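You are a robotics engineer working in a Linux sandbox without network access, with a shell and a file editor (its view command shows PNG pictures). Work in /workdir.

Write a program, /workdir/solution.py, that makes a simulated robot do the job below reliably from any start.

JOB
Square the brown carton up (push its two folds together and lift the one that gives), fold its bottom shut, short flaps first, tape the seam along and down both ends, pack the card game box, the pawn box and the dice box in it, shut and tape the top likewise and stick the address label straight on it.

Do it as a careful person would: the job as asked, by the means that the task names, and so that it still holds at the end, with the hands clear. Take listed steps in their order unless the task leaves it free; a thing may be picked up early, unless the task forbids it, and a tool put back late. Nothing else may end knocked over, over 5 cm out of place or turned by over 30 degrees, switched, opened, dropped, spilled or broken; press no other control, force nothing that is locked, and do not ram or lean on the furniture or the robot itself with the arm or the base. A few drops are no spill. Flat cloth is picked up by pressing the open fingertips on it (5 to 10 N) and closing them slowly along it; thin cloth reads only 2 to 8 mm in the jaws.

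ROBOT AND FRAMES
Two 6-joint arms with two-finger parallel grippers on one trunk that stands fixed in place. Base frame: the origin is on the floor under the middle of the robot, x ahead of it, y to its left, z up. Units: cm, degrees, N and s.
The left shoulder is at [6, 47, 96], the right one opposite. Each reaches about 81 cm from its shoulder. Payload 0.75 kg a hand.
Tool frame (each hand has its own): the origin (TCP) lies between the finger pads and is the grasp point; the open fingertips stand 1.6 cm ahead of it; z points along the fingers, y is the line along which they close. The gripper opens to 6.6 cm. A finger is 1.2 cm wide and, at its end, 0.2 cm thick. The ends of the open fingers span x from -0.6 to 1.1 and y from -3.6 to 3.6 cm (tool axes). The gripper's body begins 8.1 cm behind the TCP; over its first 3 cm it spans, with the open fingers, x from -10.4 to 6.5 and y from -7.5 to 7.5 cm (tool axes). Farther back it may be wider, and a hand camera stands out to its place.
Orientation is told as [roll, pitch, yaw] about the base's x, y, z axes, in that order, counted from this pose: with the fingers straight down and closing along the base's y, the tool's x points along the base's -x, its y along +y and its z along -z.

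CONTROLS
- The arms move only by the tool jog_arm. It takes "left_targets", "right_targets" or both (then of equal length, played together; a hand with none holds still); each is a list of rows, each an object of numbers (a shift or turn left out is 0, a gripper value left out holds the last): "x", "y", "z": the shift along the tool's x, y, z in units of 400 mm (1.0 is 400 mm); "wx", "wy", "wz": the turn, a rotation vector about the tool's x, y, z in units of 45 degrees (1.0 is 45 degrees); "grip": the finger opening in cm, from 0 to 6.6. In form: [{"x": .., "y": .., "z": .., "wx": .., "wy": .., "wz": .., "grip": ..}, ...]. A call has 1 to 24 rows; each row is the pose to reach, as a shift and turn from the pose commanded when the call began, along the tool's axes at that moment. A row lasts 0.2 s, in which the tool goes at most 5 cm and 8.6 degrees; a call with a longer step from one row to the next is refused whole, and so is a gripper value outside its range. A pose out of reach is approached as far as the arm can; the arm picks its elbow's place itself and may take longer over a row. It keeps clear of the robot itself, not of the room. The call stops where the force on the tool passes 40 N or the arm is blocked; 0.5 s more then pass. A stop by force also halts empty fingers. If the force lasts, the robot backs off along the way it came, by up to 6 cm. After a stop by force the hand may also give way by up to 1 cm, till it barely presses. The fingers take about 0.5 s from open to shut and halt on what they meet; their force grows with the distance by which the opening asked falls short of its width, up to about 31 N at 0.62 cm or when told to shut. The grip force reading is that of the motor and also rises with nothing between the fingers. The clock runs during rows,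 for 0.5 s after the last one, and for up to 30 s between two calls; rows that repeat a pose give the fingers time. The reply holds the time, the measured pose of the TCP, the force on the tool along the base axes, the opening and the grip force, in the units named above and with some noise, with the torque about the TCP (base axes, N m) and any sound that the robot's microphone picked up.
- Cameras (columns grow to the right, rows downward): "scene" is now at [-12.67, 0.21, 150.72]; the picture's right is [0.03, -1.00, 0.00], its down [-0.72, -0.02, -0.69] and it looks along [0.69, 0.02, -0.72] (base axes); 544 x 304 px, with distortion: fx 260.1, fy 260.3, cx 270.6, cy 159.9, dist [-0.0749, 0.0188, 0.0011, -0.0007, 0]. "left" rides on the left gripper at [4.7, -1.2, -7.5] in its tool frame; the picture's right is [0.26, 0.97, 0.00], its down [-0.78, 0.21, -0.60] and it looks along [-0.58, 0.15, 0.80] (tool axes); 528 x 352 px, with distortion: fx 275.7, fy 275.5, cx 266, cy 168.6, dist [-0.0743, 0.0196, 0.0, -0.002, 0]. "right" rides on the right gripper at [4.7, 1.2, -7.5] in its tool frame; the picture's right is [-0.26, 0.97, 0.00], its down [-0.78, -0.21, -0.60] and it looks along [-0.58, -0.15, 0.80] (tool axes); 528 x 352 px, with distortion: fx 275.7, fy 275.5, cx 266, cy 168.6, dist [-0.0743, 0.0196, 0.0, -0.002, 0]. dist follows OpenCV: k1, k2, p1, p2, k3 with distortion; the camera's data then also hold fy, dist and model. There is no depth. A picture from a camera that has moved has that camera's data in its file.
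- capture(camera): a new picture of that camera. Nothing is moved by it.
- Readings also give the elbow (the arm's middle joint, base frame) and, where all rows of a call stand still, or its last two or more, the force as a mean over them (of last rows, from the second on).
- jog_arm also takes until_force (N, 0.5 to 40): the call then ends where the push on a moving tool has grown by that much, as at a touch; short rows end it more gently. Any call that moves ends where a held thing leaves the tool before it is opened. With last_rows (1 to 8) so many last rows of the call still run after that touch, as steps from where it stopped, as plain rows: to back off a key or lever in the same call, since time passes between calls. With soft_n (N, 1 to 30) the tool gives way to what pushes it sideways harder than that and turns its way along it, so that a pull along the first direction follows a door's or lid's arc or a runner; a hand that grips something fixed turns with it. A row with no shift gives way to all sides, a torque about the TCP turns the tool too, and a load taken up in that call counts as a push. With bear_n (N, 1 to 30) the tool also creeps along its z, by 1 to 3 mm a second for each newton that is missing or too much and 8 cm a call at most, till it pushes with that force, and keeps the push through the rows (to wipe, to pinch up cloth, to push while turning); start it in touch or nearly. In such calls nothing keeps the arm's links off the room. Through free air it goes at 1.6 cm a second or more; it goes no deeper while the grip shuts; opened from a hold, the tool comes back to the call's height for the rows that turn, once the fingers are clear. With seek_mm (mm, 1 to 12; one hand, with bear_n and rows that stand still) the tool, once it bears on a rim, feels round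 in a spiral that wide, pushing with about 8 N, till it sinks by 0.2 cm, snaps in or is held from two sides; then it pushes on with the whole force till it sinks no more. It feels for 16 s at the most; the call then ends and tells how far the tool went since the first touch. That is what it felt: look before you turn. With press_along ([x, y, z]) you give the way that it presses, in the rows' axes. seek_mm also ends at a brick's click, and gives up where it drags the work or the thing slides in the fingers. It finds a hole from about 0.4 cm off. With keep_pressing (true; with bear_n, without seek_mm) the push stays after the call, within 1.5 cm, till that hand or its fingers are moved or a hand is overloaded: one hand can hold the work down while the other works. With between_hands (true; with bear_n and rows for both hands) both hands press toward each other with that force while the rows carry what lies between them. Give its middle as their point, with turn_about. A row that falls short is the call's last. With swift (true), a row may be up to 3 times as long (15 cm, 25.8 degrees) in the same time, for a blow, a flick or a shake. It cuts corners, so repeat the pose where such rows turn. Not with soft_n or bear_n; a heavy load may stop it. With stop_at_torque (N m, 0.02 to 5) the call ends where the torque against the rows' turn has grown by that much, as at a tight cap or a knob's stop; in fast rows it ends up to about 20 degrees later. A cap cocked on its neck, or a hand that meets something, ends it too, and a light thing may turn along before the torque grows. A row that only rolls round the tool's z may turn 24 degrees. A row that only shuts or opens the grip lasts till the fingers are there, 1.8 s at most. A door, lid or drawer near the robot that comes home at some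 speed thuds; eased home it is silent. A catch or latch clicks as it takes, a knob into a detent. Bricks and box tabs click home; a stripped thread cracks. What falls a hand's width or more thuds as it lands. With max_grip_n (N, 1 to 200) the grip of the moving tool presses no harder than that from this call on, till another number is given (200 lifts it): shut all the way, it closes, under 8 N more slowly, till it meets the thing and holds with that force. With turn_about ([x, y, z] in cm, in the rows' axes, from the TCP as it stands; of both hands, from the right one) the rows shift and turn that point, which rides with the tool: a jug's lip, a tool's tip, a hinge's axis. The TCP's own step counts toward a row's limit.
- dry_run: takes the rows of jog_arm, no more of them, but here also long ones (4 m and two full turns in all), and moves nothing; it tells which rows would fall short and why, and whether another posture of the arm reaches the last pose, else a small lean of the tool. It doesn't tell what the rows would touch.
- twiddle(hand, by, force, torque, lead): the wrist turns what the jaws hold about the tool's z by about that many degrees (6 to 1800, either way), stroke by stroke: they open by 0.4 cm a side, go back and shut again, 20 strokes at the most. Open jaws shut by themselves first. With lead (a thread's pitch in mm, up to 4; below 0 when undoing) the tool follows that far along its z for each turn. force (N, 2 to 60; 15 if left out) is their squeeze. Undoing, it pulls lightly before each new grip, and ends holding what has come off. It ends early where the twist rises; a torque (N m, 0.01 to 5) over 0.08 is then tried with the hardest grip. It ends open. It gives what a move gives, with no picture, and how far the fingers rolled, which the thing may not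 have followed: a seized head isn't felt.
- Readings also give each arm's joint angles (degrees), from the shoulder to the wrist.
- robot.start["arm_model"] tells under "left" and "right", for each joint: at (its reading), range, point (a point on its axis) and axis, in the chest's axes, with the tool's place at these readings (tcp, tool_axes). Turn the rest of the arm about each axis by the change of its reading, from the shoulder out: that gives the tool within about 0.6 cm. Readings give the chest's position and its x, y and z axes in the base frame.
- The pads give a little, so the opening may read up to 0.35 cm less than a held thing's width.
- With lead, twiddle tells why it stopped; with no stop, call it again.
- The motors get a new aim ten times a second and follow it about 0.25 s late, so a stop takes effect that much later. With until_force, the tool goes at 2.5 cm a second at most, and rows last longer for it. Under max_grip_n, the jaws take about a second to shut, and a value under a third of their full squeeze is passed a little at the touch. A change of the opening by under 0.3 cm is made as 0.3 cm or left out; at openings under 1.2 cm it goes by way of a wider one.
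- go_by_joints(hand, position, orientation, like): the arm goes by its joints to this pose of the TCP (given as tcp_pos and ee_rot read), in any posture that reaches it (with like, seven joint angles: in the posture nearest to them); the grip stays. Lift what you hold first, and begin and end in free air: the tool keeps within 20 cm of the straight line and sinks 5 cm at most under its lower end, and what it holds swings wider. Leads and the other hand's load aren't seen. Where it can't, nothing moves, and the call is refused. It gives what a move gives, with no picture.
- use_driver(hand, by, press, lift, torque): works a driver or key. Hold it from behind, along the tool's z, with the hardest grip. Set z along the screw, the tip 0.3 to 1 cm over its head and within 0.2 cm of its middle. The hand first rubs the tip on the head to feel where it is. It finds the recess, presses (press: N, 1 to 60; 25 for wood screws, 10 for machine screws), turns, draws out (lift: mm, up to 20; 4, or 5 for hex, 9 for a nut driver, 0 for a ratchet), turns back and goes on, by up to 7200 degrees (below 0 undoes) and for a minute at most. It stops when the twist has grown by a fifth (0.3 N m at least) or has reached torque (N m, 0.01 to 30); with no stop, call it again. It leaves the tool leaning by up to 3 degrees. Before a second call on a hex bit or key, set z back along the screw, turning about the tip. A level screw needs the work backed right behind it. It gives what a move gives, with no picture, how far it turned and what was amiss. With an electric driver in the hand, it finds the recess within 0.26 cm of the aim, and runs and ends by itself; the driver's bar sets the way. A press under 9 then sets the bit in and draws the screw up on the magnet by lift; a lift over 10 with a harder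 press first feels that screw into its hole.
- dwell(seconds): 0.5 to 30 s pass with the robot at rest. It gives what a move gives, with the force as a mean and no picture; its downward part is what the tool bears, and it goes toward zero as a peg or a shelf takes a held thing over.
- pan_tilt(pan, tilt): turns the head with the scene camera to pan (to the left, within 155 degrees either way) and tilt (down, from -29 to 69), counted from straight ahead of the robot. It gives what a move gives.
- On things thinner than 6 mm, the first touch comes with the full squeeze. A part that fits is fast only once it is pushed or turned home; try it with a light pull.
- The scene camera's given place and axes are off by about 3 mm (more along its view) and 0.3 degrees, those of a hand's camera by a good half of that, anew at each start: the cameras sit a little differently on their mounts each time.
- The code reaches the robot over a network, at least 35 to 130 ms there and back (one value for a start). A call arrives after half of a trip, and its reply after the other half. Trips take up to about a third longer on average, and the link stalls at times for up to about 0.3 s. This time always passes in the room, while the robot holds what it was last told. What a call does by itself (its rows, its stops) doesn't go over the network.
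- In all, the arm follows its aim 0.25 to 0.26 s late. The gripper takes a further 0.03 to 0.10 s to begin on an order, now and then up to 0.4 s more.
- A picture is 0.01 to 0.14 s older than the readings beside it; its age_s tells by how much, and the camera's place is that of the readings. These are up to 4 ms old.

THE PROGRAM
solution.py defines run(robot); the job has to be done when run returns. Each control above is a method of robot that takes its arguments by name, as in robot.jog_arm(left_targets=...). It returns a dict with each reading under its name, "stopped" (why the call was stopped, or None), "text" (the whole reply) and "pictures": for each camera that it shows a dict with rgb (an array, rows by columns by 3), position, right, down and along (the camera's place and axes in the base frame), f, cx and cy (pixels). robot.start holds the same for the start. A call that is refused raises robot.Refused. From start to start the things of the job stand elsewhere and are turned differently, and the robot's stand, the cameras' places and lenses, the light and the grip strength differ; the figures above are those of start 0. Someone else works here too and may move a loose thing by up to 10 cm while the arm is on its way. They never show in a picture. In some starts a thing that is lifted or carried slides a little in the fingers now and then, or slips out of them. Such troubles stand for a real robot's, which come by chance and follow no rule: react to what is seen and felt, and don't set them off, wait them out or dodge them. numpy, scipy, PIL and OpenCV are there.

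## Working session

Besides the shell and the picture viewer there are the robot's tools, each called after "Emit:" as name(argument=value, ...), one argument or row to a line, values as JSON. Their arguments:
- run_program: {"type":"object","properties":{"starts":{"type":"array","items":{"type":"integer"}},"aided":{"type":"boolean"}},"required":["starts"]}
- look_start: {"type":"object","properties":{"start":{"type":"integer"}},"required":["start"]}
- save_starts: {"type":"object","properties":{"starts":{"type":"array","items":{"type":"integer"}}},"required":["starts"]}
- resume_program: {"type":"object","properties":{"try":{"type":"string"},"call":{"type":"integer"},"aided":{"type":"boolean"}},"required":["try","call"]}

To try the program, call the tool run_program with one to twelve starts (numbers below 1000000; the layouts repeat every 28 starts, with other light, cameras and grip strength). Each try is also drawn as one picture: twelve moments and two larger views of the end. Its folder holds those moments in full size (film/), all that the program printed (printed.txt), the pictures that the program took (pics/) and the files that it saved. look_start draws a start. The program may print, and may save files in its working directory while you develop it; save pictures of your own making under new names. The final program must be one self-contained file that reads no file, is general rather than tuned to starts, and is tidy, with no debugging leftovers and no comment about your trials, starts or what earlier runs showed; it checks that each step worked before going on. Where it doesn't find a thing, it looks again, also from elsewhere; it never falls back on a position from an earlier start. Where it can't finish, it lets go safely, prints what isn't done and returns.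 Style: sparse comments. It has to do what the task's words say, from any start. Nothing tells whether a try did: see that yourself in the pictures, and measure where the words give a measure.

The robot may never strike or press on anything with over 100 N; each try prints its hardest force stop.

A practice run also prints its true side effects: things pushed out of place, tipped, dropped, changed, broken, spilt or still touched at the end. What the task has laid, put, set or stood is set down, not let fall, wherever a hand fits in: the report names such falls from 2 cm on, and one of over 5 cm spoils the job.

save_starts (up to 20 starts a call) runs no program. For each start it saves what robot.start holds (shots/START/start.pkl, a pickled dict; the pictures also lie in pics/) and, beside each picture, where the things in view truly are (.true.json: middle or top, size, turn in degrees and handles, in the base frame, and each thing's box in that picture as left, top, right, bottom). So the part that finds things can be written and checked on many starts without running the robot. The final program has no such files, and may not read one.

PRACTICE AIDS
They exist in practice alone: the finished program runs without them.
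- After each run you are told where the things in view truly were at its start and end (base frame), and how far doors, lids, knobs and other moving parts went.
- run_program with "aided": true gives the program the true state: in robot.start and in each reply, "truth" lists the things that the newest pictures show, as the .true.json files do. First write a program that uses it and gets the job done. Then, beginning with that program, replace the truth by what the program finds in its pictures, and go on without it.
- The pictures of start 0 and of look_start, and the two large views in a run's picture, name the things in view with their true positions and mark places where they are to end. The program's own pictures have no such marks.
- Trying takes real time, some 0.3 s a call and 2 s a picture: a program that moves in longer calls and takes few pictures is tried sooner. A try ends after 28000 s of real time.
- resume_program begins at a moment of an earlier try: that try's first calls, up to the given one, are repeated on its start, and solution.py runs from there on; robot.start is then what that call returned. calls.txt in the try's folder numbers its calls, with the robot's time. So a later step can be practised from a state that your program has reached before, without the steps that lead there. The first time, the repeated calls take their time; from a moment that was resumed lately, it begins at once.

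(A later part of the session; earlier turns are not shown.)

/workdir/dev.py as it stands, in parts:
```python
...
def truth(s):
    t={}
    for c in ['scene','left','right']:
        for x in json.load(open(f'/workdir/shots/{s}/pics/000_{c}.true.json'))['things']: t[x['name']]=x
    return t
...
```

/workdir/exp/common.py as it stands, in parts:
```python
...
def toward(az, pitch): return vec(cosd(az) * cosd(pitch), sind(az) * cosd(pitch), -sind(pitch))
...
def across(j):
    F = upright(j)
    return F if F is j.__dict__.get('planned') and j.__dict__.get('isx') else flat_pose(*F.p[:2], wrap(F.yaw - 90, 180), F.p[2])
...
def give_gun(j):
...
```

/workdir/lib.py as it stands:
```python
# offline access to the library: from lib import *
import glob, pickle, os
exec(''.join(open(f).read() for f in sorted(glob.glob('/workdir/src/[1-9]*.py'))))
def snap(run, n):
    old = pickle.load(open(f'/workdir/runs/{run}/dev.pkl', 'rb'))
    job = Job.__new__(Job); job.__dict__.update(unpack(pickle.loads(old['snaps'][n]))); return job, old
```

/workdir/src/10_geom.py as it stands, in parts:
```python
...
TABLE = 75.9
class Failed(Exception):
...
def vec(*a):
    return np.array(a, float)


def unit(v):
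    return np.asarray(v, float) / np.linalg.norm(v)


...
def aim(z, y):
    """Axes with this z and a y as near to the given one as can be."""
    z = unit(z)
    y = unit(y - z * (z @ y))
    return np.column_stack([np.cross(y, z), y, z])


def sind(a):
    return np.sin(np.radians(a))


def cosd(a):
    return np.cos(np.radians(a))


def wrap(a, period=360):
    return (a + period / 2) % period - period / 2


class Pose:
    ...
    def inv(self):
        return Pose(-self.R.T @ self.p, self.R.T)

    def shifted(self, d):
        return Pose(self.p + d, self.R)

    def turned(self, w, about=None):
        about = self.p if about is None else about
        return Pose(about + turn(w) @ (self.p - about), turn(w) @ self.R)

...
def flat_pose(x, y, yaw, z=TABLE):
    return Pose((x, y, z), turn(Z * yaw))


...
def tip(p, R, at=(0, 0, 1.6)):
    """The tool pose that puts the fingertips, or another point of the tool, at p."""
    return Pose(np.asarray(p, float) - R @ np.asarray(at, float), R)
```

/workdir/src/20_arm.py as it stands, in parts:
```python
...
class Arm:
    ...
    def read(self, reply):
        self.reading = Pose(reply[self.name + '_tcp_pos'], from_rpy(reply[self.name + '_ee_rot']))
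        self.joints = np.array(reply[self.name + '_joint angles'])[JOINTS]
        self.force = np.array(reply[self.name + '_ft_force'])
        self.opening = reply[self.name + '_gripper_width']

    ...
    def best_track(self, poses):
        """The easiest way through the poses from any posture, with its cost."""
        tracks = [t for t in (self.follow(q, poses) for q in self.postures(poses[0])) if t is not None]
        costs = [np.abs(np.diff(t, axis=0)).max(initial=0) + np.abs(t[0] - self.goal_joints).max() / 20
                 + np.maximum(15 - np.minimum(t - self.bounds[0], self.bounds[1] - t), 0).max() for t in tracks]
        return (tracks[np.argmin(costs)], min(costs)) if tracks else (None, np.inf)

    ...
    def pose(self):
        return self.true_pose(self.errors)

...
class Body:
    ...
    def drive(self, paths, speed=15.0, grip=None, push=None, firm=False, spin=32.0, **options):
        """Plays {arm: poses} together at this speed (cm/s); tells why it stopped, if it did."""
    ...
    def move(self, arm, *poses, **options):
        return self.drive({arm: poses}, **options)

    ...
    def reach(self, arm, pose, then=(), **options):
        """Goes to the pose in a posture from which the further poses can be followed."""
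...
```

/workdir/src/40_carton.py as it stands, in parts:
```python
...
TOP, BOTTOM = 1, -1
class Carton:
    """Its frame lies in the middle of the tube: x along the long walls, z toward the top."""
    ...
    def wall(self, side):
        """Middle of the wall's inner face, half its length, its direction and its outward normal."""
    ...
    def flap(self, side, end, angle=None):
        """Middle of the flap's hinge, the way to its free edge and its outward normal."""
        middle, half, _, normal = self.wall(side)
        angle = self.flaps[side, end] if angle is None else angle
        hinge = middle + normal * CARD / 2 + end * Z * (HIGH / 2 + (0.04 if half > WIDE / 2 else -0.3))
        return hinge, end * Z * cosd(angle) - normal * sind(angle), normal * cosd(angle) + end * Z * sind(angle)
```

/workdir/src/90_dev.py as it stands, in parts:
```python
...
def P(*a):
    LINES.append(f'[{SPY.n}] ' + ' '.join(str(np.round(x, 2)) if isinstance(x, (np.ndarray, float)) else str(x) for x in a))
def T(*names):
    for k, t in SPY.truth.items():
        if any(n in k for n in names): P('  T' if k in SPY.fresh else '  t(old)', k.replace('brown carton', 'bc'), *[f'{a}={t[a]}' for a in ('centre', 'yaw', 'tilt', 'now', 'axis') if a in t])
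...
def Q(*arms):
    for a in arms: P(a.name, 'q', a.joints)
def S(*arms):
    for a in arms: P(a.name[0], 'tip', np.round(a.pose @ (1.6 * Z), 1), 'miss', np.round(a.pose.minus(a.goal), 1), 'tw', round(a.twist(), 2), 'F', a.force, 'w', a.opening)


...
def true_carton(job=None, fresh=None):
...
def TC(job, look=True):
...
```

```bash
cd /workdir && ./lg
```

```text
runs/056_start0
[165] [13.   0.2 -4.2] e95 f0.0 sk0 sl0.0 y0.0+0.0  
[168] [12.3 -0.2 -4.5] e95 f3.0 sk0 sl0.0 y0.0+0.0  
[169] [12.   0.1 -4.4] e95 f4.5 sk1 sl0.0 y0.0+0.1 w2.21 rip
[170] [11.9  0.3 -2.3] e95 f4.5 sk2 sl0.0 y0.0+0.1 w2.25 rip
[171] [12.3 -0.1 -1.5] e95 f4.5 sk5 sl0.0 y0.0-0.1 w2.3 
[172] [14.1 -0.1 -1.7] e95 f0.0 sk0 sl0.0 y0.0+0.0  
[172] far 2
[173]   C [ 41.8 -14.8  89.1] yaw -21.9 z [ 0. -0. -1.] th 87.6 bottom r=96 f=90 b=90 top r=0
[173]   gun skew 0.6 pivot -2.8 tilt 93 roller in hand [ 0.4  0.2 -0.5] in F [14.2  0.4 -2.1]
[174] [13.8 -0.   2.8] e90 f0.0 sk0 sl0.0 y0.0+0.0  
[175] [ 8.2 -0.4  2.5] e79 f0.0 sk0 sl0.0 y0.0+0.0  
[176] [ 8.4 -0.2  1.8] e79 f0.0 sk0 sl0.0 y0.0+0.0  
[178] [8.8 0.1 1.8] e79 f3.0 sk0 sl0.0 y0.0+0.0  rip
[179] [ 8.5 -0.4  1.5] e79 f4.5 sk0 sl0.3 y0.0-0.1  
[180] [ 6.3 -0.2  1.5] e77 f4.5 sk0 sl0.3 y0.0+0.2  rip
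[181] [ 3.2 -0.   1.5] e75 f4.5 sk0 sl0.3 y0.0+0.3  rip
[184]   C [ 41.9 -14.7  89.1] yaw -21.9 z [ 0.  0. -1.] th 87.6 bottom r=96 f=90 b=90 top r=0
[184]   gun skew 0.1 pivot -2.2 tilt 92 roller in hand [ 0.4 -0.  -0.4] in F [3.1 0.4 1.4]
[185] [0.3 0.1 1.5] e73 f4.5 sk0 sl0.3 y0.0+0.3  rip
[186] [-2.7  0.1  1.5] e71 f4.5 sk0 sl0.3 y0.0+0.3  rip
[187] [-5.4  0.   1.5] e69 f4.5 sk0 sl0.3 y0.0+0.2  rip
[188] [-8.3 -0.   1.5] e67 f4.5 sk0 sl0.3 y0.0+0.2  rip
[189] [-9.5 -0.1  1.5] e66 f4.5 sk0 sl0.3 y0.0+0.2  rip
[190] [-9.9 -0.   2.5] e66 f0.0 sk0 sl0.3 y0.0+0.0  
[190] top 7
[191]   C [ 41.8 -14.7  89.1] yaw -21.8 z [ 0.  0. -1.] th 87.6 bottom r=96 f=90 b=90 top r=0
[191]   gun skew 0.3 pivot -2.6 tilt 92 roller in hand [ 0.3  0.1 -0.5] in F [-9.8  0.5  2.5]
[192] [-14.1  -0.    2.2] e26 f0.0 sk0 sl0.3 y0.0+0.0  
[193] [-13.8  -0.1  -1.4] e24 f0.0 sk0 sl0.3 y0.0+0.0  
[194] [-13.4  -0.1  -1.5] e24 f0.0 sk0 sl0.3 y0.0+0.0  
[196] [-12.6  -0.   -1. ] e24 f3.0 sk0 sl0.3 y0.0+0.0  
[197] [-12.4   0.1  -0.9] e24 f4.5 sk0 sl0.3 y0.0+0.0  rip
[198] [-12.4  -0.1  -3. ] e24 f4.5 sk0 sl0.2 y0.0-0.0 w2.2 
[199] [-12.4  -0.   -3.1] e24 f5.3 sk0 sl-0.0 y0.0+0.0 w2.23 rip
[200] [-12.3  -0.1  -3.7] e24 f5.8 sk0 sl-0.3 y0.0+0.1 w2.24 
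[201] [-13.9  -0.2  -4. ] e24 f0.0 sk0 sl-0.5 y0.0+0.0 w2.25 
[201] near 2
[202]   C [ 41.9 -14.8  89.1] yaw -21.5 z [ 0.  0. -1.] th 87.6 bottom r=96 f=90 b=90 top r=0
[202]   gun skew -4.7 pivot -2.2 tilt 91 roller in hand [ 0.  -1.5 -0.5] in F [-13.9   0.3  -5.6]
[203] [-15.   -0.1  -6.2] e45 f0.0 sk0 sl-0.5 y0.0+0.0 w2.25 
[204] [-17.4   0.8  -6.2] e75 f0.0 sk0 sl-0.5 y0.0+0.0 w2.23 
[205] [-18.8   1.2  -5.7] e85 f0.0 sk0 sl-0.5 y0.0+0.0  
[206] [-19.8  -0.1  -4. ] e85 f0.0 sk0 sl-0.5 y0.0+0.0  
[207] SOUND heard: snap
[207] [-20.9   0.    1.3] e85 f0.0 sk0 sl-0.5 y0.0+0.0  snap
[208] [-20.    0.2   4. ] e80 f0.0 sk0 sl-0.5 y0.0+0.0  
[210]   C [ 41.9 -14.9  89.1] yaw -21.9 z [ 0.  0. -1.] th 87.6 bottom r=95 f=90 b=90 top r=0
[210]   gun skew -0.3 pivot 2.3 tilt 88 roller in hand [ 0.3 -0.1  1. ] in F [-17.  -19.1   3.6]
[210] real time 151.86
```

```bash
cd /workdir && cat rect.py; python3 rect.py 056_start0 210 top near; ls runs/056_start0/pics | tail
```

```text
# rect.py run call face : rectified view of a carton face (far, near, top) in the planned frame
import sys
from lib import *
def rect(run, n, face, F=None):
    j, d = snap(run, n); c, p = d['pics'][n]; F = F or j.planned
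    cam = Camera(p); cam = cam.at(getattr(j, c).camera_pose() if c != 'scene' else cam.pose.nudged(j.head_error))
    k = 0.04; us = np.arange(-10, 10, k); vs = np.arange(2, -11, -k) if face != 'top' else np.arange(13, -13, -k)
    U, V = np.broadcast_arrays(us[None, :], vs[:, None]); C = np.ones_like(U)
    P = np.stack({'far': (11.4 * C, U, V), 'near': (-11.4 * C, -U, V), 'top': (V, -U, 0.3 * C)}[face], -1)
    o = np.nan_to_num(cam.sample(F @ P.reshape(-1, 3))).reshape(*U.shape, 3).astype(np.uint8).copy()
    for z in range(int(vs[-1]), int(vs[0])): y = int((vs[0] - z) / k); cv2.line(o, (0, y), (15, y), (255, 255, 255)); cv2.putText(o, str(z), (18, y + 4), 0, .4, (255, 255, 255))
    for y in range(-9, 10): cv2.line(o, (int((y + 10) / k), 0), (int((y + 10) / k), 10 + 10 * (y == 0)), (255, 255, 255))
    return o[..., ::-1]
if __name__ == '__main__':
    a = sys.argv; ims = [rect(a[1] + '_start0', int(n), f) for n, f in zip(a[2::2], a[3::2])]; H = max(len(i) for i in ims)
    cv2.imwrite('tmp/m.png', np.hstack([np.pad(i, ((0, H - len(i)), (0, 4), (0, 0))) for i in ims]))
217_scene.json
217_scene.png
229_scene.json
229_scene.png
236_scene.json
236_scene.png
247_scene.json
247_scene.png
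255_scene.json
255_scene.pngTraceback (most recent call last):
  File "/workdir/rect.py", line 15, in <module>
    a = sys.argv; ims = [rect(a[1] + '_start0', int(n), f) for n, f in zip(a[2::2], a[3::2])]; H = max(len(i) for i in ims)
                         ~~~~^^^^^^^^^^^^^^^^^^^^^^^^^^^^^
  File "/workdir/rect.py", line 5, in rect
    j, d = snap(run, n); c, p = d['pics'][n]; F = F or j.planned
           ~~~~^^^^^^^^
  File "/workdir/lib.py", line 5, in snap
    old = pickle.load(open(f'/workdir/runs/{run}/dev.pkl', 'rb'))
                      ~~~~^^^^^^^^^^^^^^^^^^^^^^^^^^^^^^^^^^^^^^
FileNotFoundError: [Errno 2] No such file or directory: '/workdir/runs/056_start0_start0/dev.pkl'
```

View /workdir/runs/056_start0/film.png

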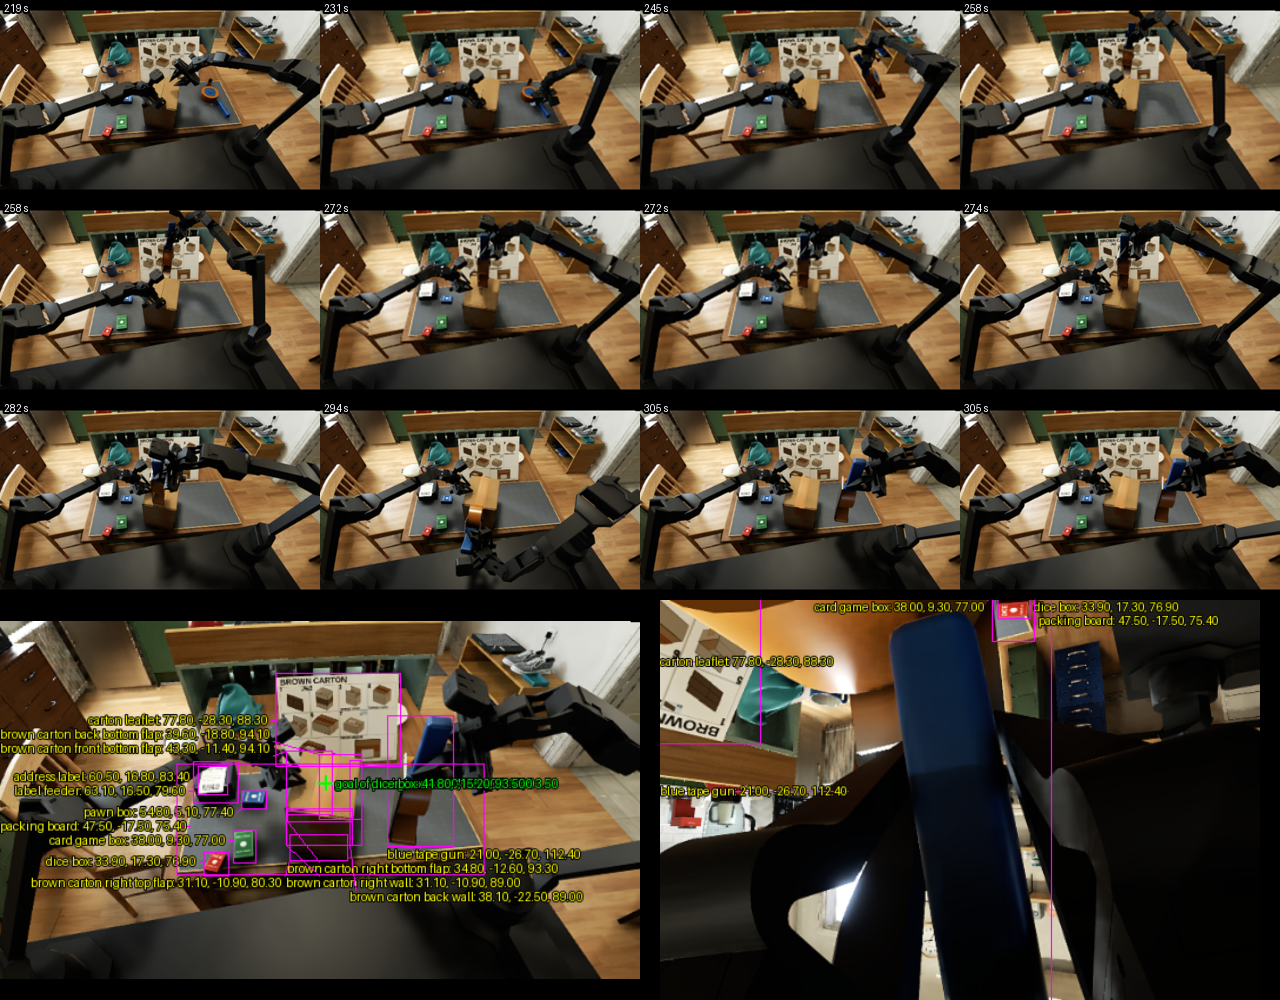

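```bash
cd /workdir && python3 rect.py 056 210 top 210 near
```

```text
(no output)
```

View /workdir/tmp/m.png

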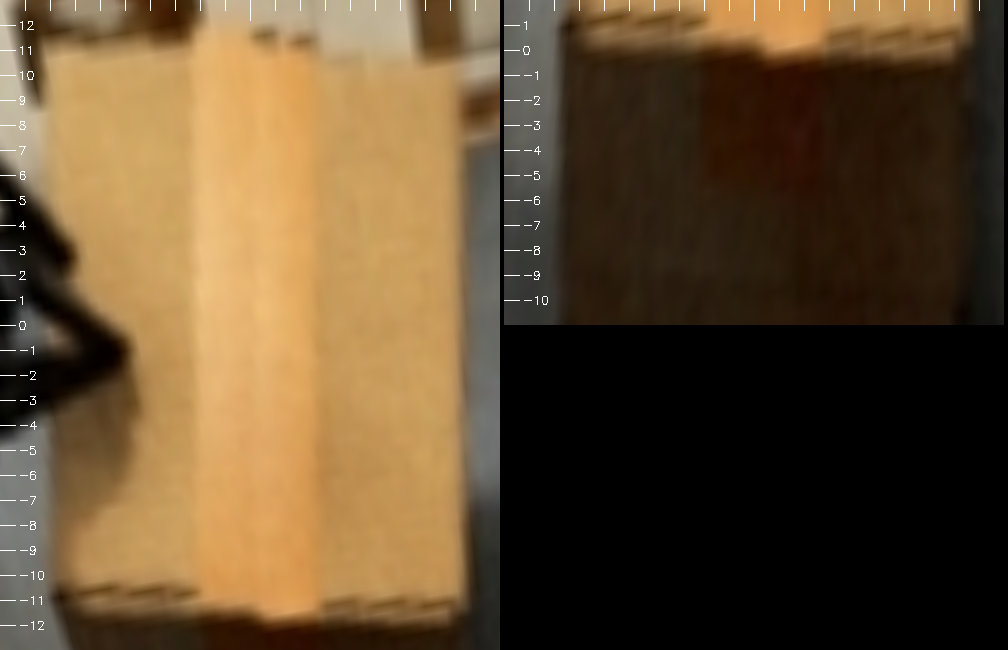

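```bash
cd /workdir && cp exp/b.py exp/tape.py && cat > exp/b.py <<'E'
def flip(j, F, G, force=6.0, depth=7.4):
    L, R = j.left, j.right
    def carton(t, lift, sense):
        K = F.toward(G, t); K.p[2] = TABLE + lift + 10.8 + t * (depth + 0.45 - 10.8)
        return K, K.turned(K.R @ Y * 180 * sense * t)
    def right(t, lift, sense, up, off=0.0):
        K, C = carton(t, lift, sense); a = 25 * (1 - 2 * t)
        return C @ tip(vec(0, -8.4 - off - 0.55 * abs(sind(a)), 0), aim(vec(0, cosd(a), -sind(a)), X * up))
    def left(t, lift, off=0.0):
        K, C = carton(t, lift, 1); z = toward(-70, 22)
        return K @ tip(vec(0, 8.6 + off, 0), aim(z, np.cross(Z, z)))
    way = [(0, 0), (0, 3)] + [(t, 3 + 6 * min(1, 4 * t, 4 - 4 * t)) for t in np.linspace(0, 1, 13)[1:]] + [(1, 0)]
    options = [(R.best_track([right(0, 6, s, u, 5)] + [right(t, h, s, u) for t, h in way])[1], s, u) for s in (1, -1) for u in (1, -1)]
    P(options); _, s, u = min(options)
    j.reach(R, right(0, 12, s, u, 6), [right(t, h, s, u) for t, h in way], grip=6.6)
    j.reach(L, left(0, 10, 5), [left(t, h) for t, h in way], grip=0)
    j.drive({R: [right(0, 0, s, u, 3)], L: [left(0, 0, 3)]}, speed=10)
    j.drive({R: [right(0, 0, s, u, 0.5)], L: [left(0, 0, 0.5)]}, speed=5); S(L, R); Q(L, R); TC(j)
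    def go(*steps, f=force, off=0.0, **k):
        K = carton(*steps[-1], 1)[0]
        j.drive({R: [right(t, h, s, u, off) for t, h in steps], L: [left(t, h, off) for t, h in steps]}, push={a: K.R @ Y * -f * a.side for a in (L, R)}, **k)
        P(steps[-1], *[np.round((a.pose.p - a.goal.p) @ K.R, 1) for a in (L, R)], 'want', carton(*steps[-1], 1)[0].p); TC(j)
    go(way[0], speed=3)
    go(way[1], speed=5)
    for k in range(2, 14, 3): go(*way[k:k + 3], speed=8, spin=25)
    go(way[-1], speed=4)
    go(way[-1], f=0, speed=4)
    go(way[-1], f=0, off=3, speed=5)
    go((1, 12), f=0, off=6, speed=10)
def experiment(j):
    L, R = j.left, j.right
    F = j.planned
    j.move(L, L.goal.shifted(3 * Z), L.goal.shifted(vec(-4, 12, 6)), speed=10)
    give_gun(j); TC(j); T('gun')
    flip(j, F, flat_pose(44, -17, -15))
E
./mk exp/b.py 056_start0 210 | head -30; python3 dry.py v | grep "\[(" | head -3
```

```text
NEAR 215 right table 0.8 gun
NEAR 217 right table -13.1 gun
ok time 60
left [  37.   14.   54.   32.   38. -121.] [ 50.  54.  91.  95.  52. -50.]
right [  -6.  -44.   90.   -1.   38. -158.] [ 50.  26. 145. 124.  83. 169.]
[220] [(np.float64(25.584287245191295), 1, 1), (np.float64(25.563101388889773), 1, -1), (np.float64(16.87596037826457), -1, 1), (np.float64(16.892420872511146), -1, -1)]
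```

Emit:
resume_program(
  try="056_start0",
  call=210,
  aided=true,
)

```text
start 0: the program ran to its end; ended at 358 s after 35 calls; force stops 4, the hardest at 51 N; side effects: none; picture: runs/057_start0/film.png
truly, at the start (base frame, cm): card game box middle [38.0, 9.3, 77.0], turned -94.0 degrees; brown carton inside top [42.0, -8.8, 84.2], turned -97.0 degrees; pawn box middle [53.7, 5.5, 77.4], turned -16.0 degrees; dice box middle [33.9, 17.3, 76.9], turned -115.0 degrees; address label middle [60.5, 16.8, 83.4], turned -97.0 degrees; brown carton front bottom flap middle [37.4, -8.3, 76.1], turned to 0.0 degrees (shut 90.0, open 0.0); brown carton left bottom flap middle [38.1, -5.3, 76.7], turned to 0.0 degrees (shut 90.0, open 0.0); brown carton back bottom flap middle [35.6, -24.2, 77.0], turned to 0.0 degrees (shut 90.0, open 0.0); brown carton left wall middle [46.8, -6.3, 76.7], turned to 2.0 degrees (shut 90.0, open 0.0); brown carton back wall middle [44.6, -25.2, 77.0], turned to 178.0 degrees (shut 90.0, open 0.0); packing board middle [47.5, -17.5, 75.4], turned -97.0 degrees; label feeder middle [63.1, 16.5, 79.6], turned -97.0 degrees; brown carton left top flap middle [55.5, -7.3, 76.7], turned to 0.0 degrees (shut 90.0, open 0.0); brown carton front top flap middle [55.5, -10.4, 76.1], turned to 0.0 degrees (shut 90.0, open 0.0); brown carton back top flap middle [53.7, -26.2, 77.0], turned to 0.0 degrees (shut 90.0, open 0.0)
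truly, at the end (base frame, cm): brown carton middle [47.7, -8.5, 89.0], turned 176.0 degrees; card game box middle [38.0, 9.3, 77.0], turned -94.0 degrees; brown carton inside top [47.0, -16.7, 93.5], turned 176.0 degrees; pawn box middle [54.8, 5.1, 77.4], turned -13.0 degrees; dice box middle [33.9, 17.3, 76.9], turned -115.0 degrees; address label middle [60.5, 16.8, 83.4], turned -97.0 degrees; brown carton front bottom flap middle [47.4, -12.6, 94.1], turned to 90.4 degrees (shut 90.0, open 0.0); brown carton back wall middle [45.8, -24.8, 89.0], turned to 92.4 degrees (shut 90.0, open 0.0); brown carton back bottom flap middle [46.1, -20.7, 94.1], turned to 90.4 degrees (shut 90.0, open 0.0); brown carton right bottom flap middle [39.6, -16.3, 93.4], turned to 94.9 degrees (shut 90.0, open 0.0); brown carton right wall middle [35.6, -15.8, 89.0], turned to 87.6 degrees (shut 90.0, open 0.0); brown carton front top flap middle [47.7, -8.5, 79.9], turned to 0.0 degrees (shut 90.0, open 0.0); brown carton back top flap middle [45.8, -24.8, 79.9], turned to 0.4 degrees (shut 90.0, open 0.0); brown carton right top flap middle [35.6, -15.8, 80.3], turned to 0.0 degrees (shut 90.0, open 0.0); blue tape gun middle [43.8, -48.8, 78.8], turned 4.0 degrees; packing board middle [47.5, -17.5, 75.4], turned -97.0 degrees
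truly, parts that move: brown carton front bottom flap turns from 90 (shut) to 0 (open) degrees: 0 at the start, 0 to 90.4 on the way, 90.4 at the end; brown carton left bottom flap turns from 90 (shut) to 0 (open) degrees: 0 at the start, 0 to 0 on the way, 0 at the end; brown carton back bottom flap turns from 90 (shut) to 0 (open) degrees: 0 at the start, 0 to 90.5 on the way, 90.4 at the end; brown carton left wall turns from 90 (shut) to 0 (open) degrees: 2 at the start, 2 to 2 on the way, 2 at the end; brown carton back wall turns from 90 (shut) to 0 (open) degrees: 178 at the start, 92.4 to 178 on the way, 92.4 at the end; brown carton left top flap turns from 90 (shut) to 0 (open) degrees: 0 at the start, 0 to 0 on the way, 0 at the end; brown carton front top flap turns from 90 (shut) to 0 (open) degrees: 0 at the start, 0 to 2.8 on the way, 0 at the end; brown carton back top flap turns from 90 (shut) to 0 (open) degrees: 0 at the start, 0 to 0.6 on the way, 0.4 at the end
```

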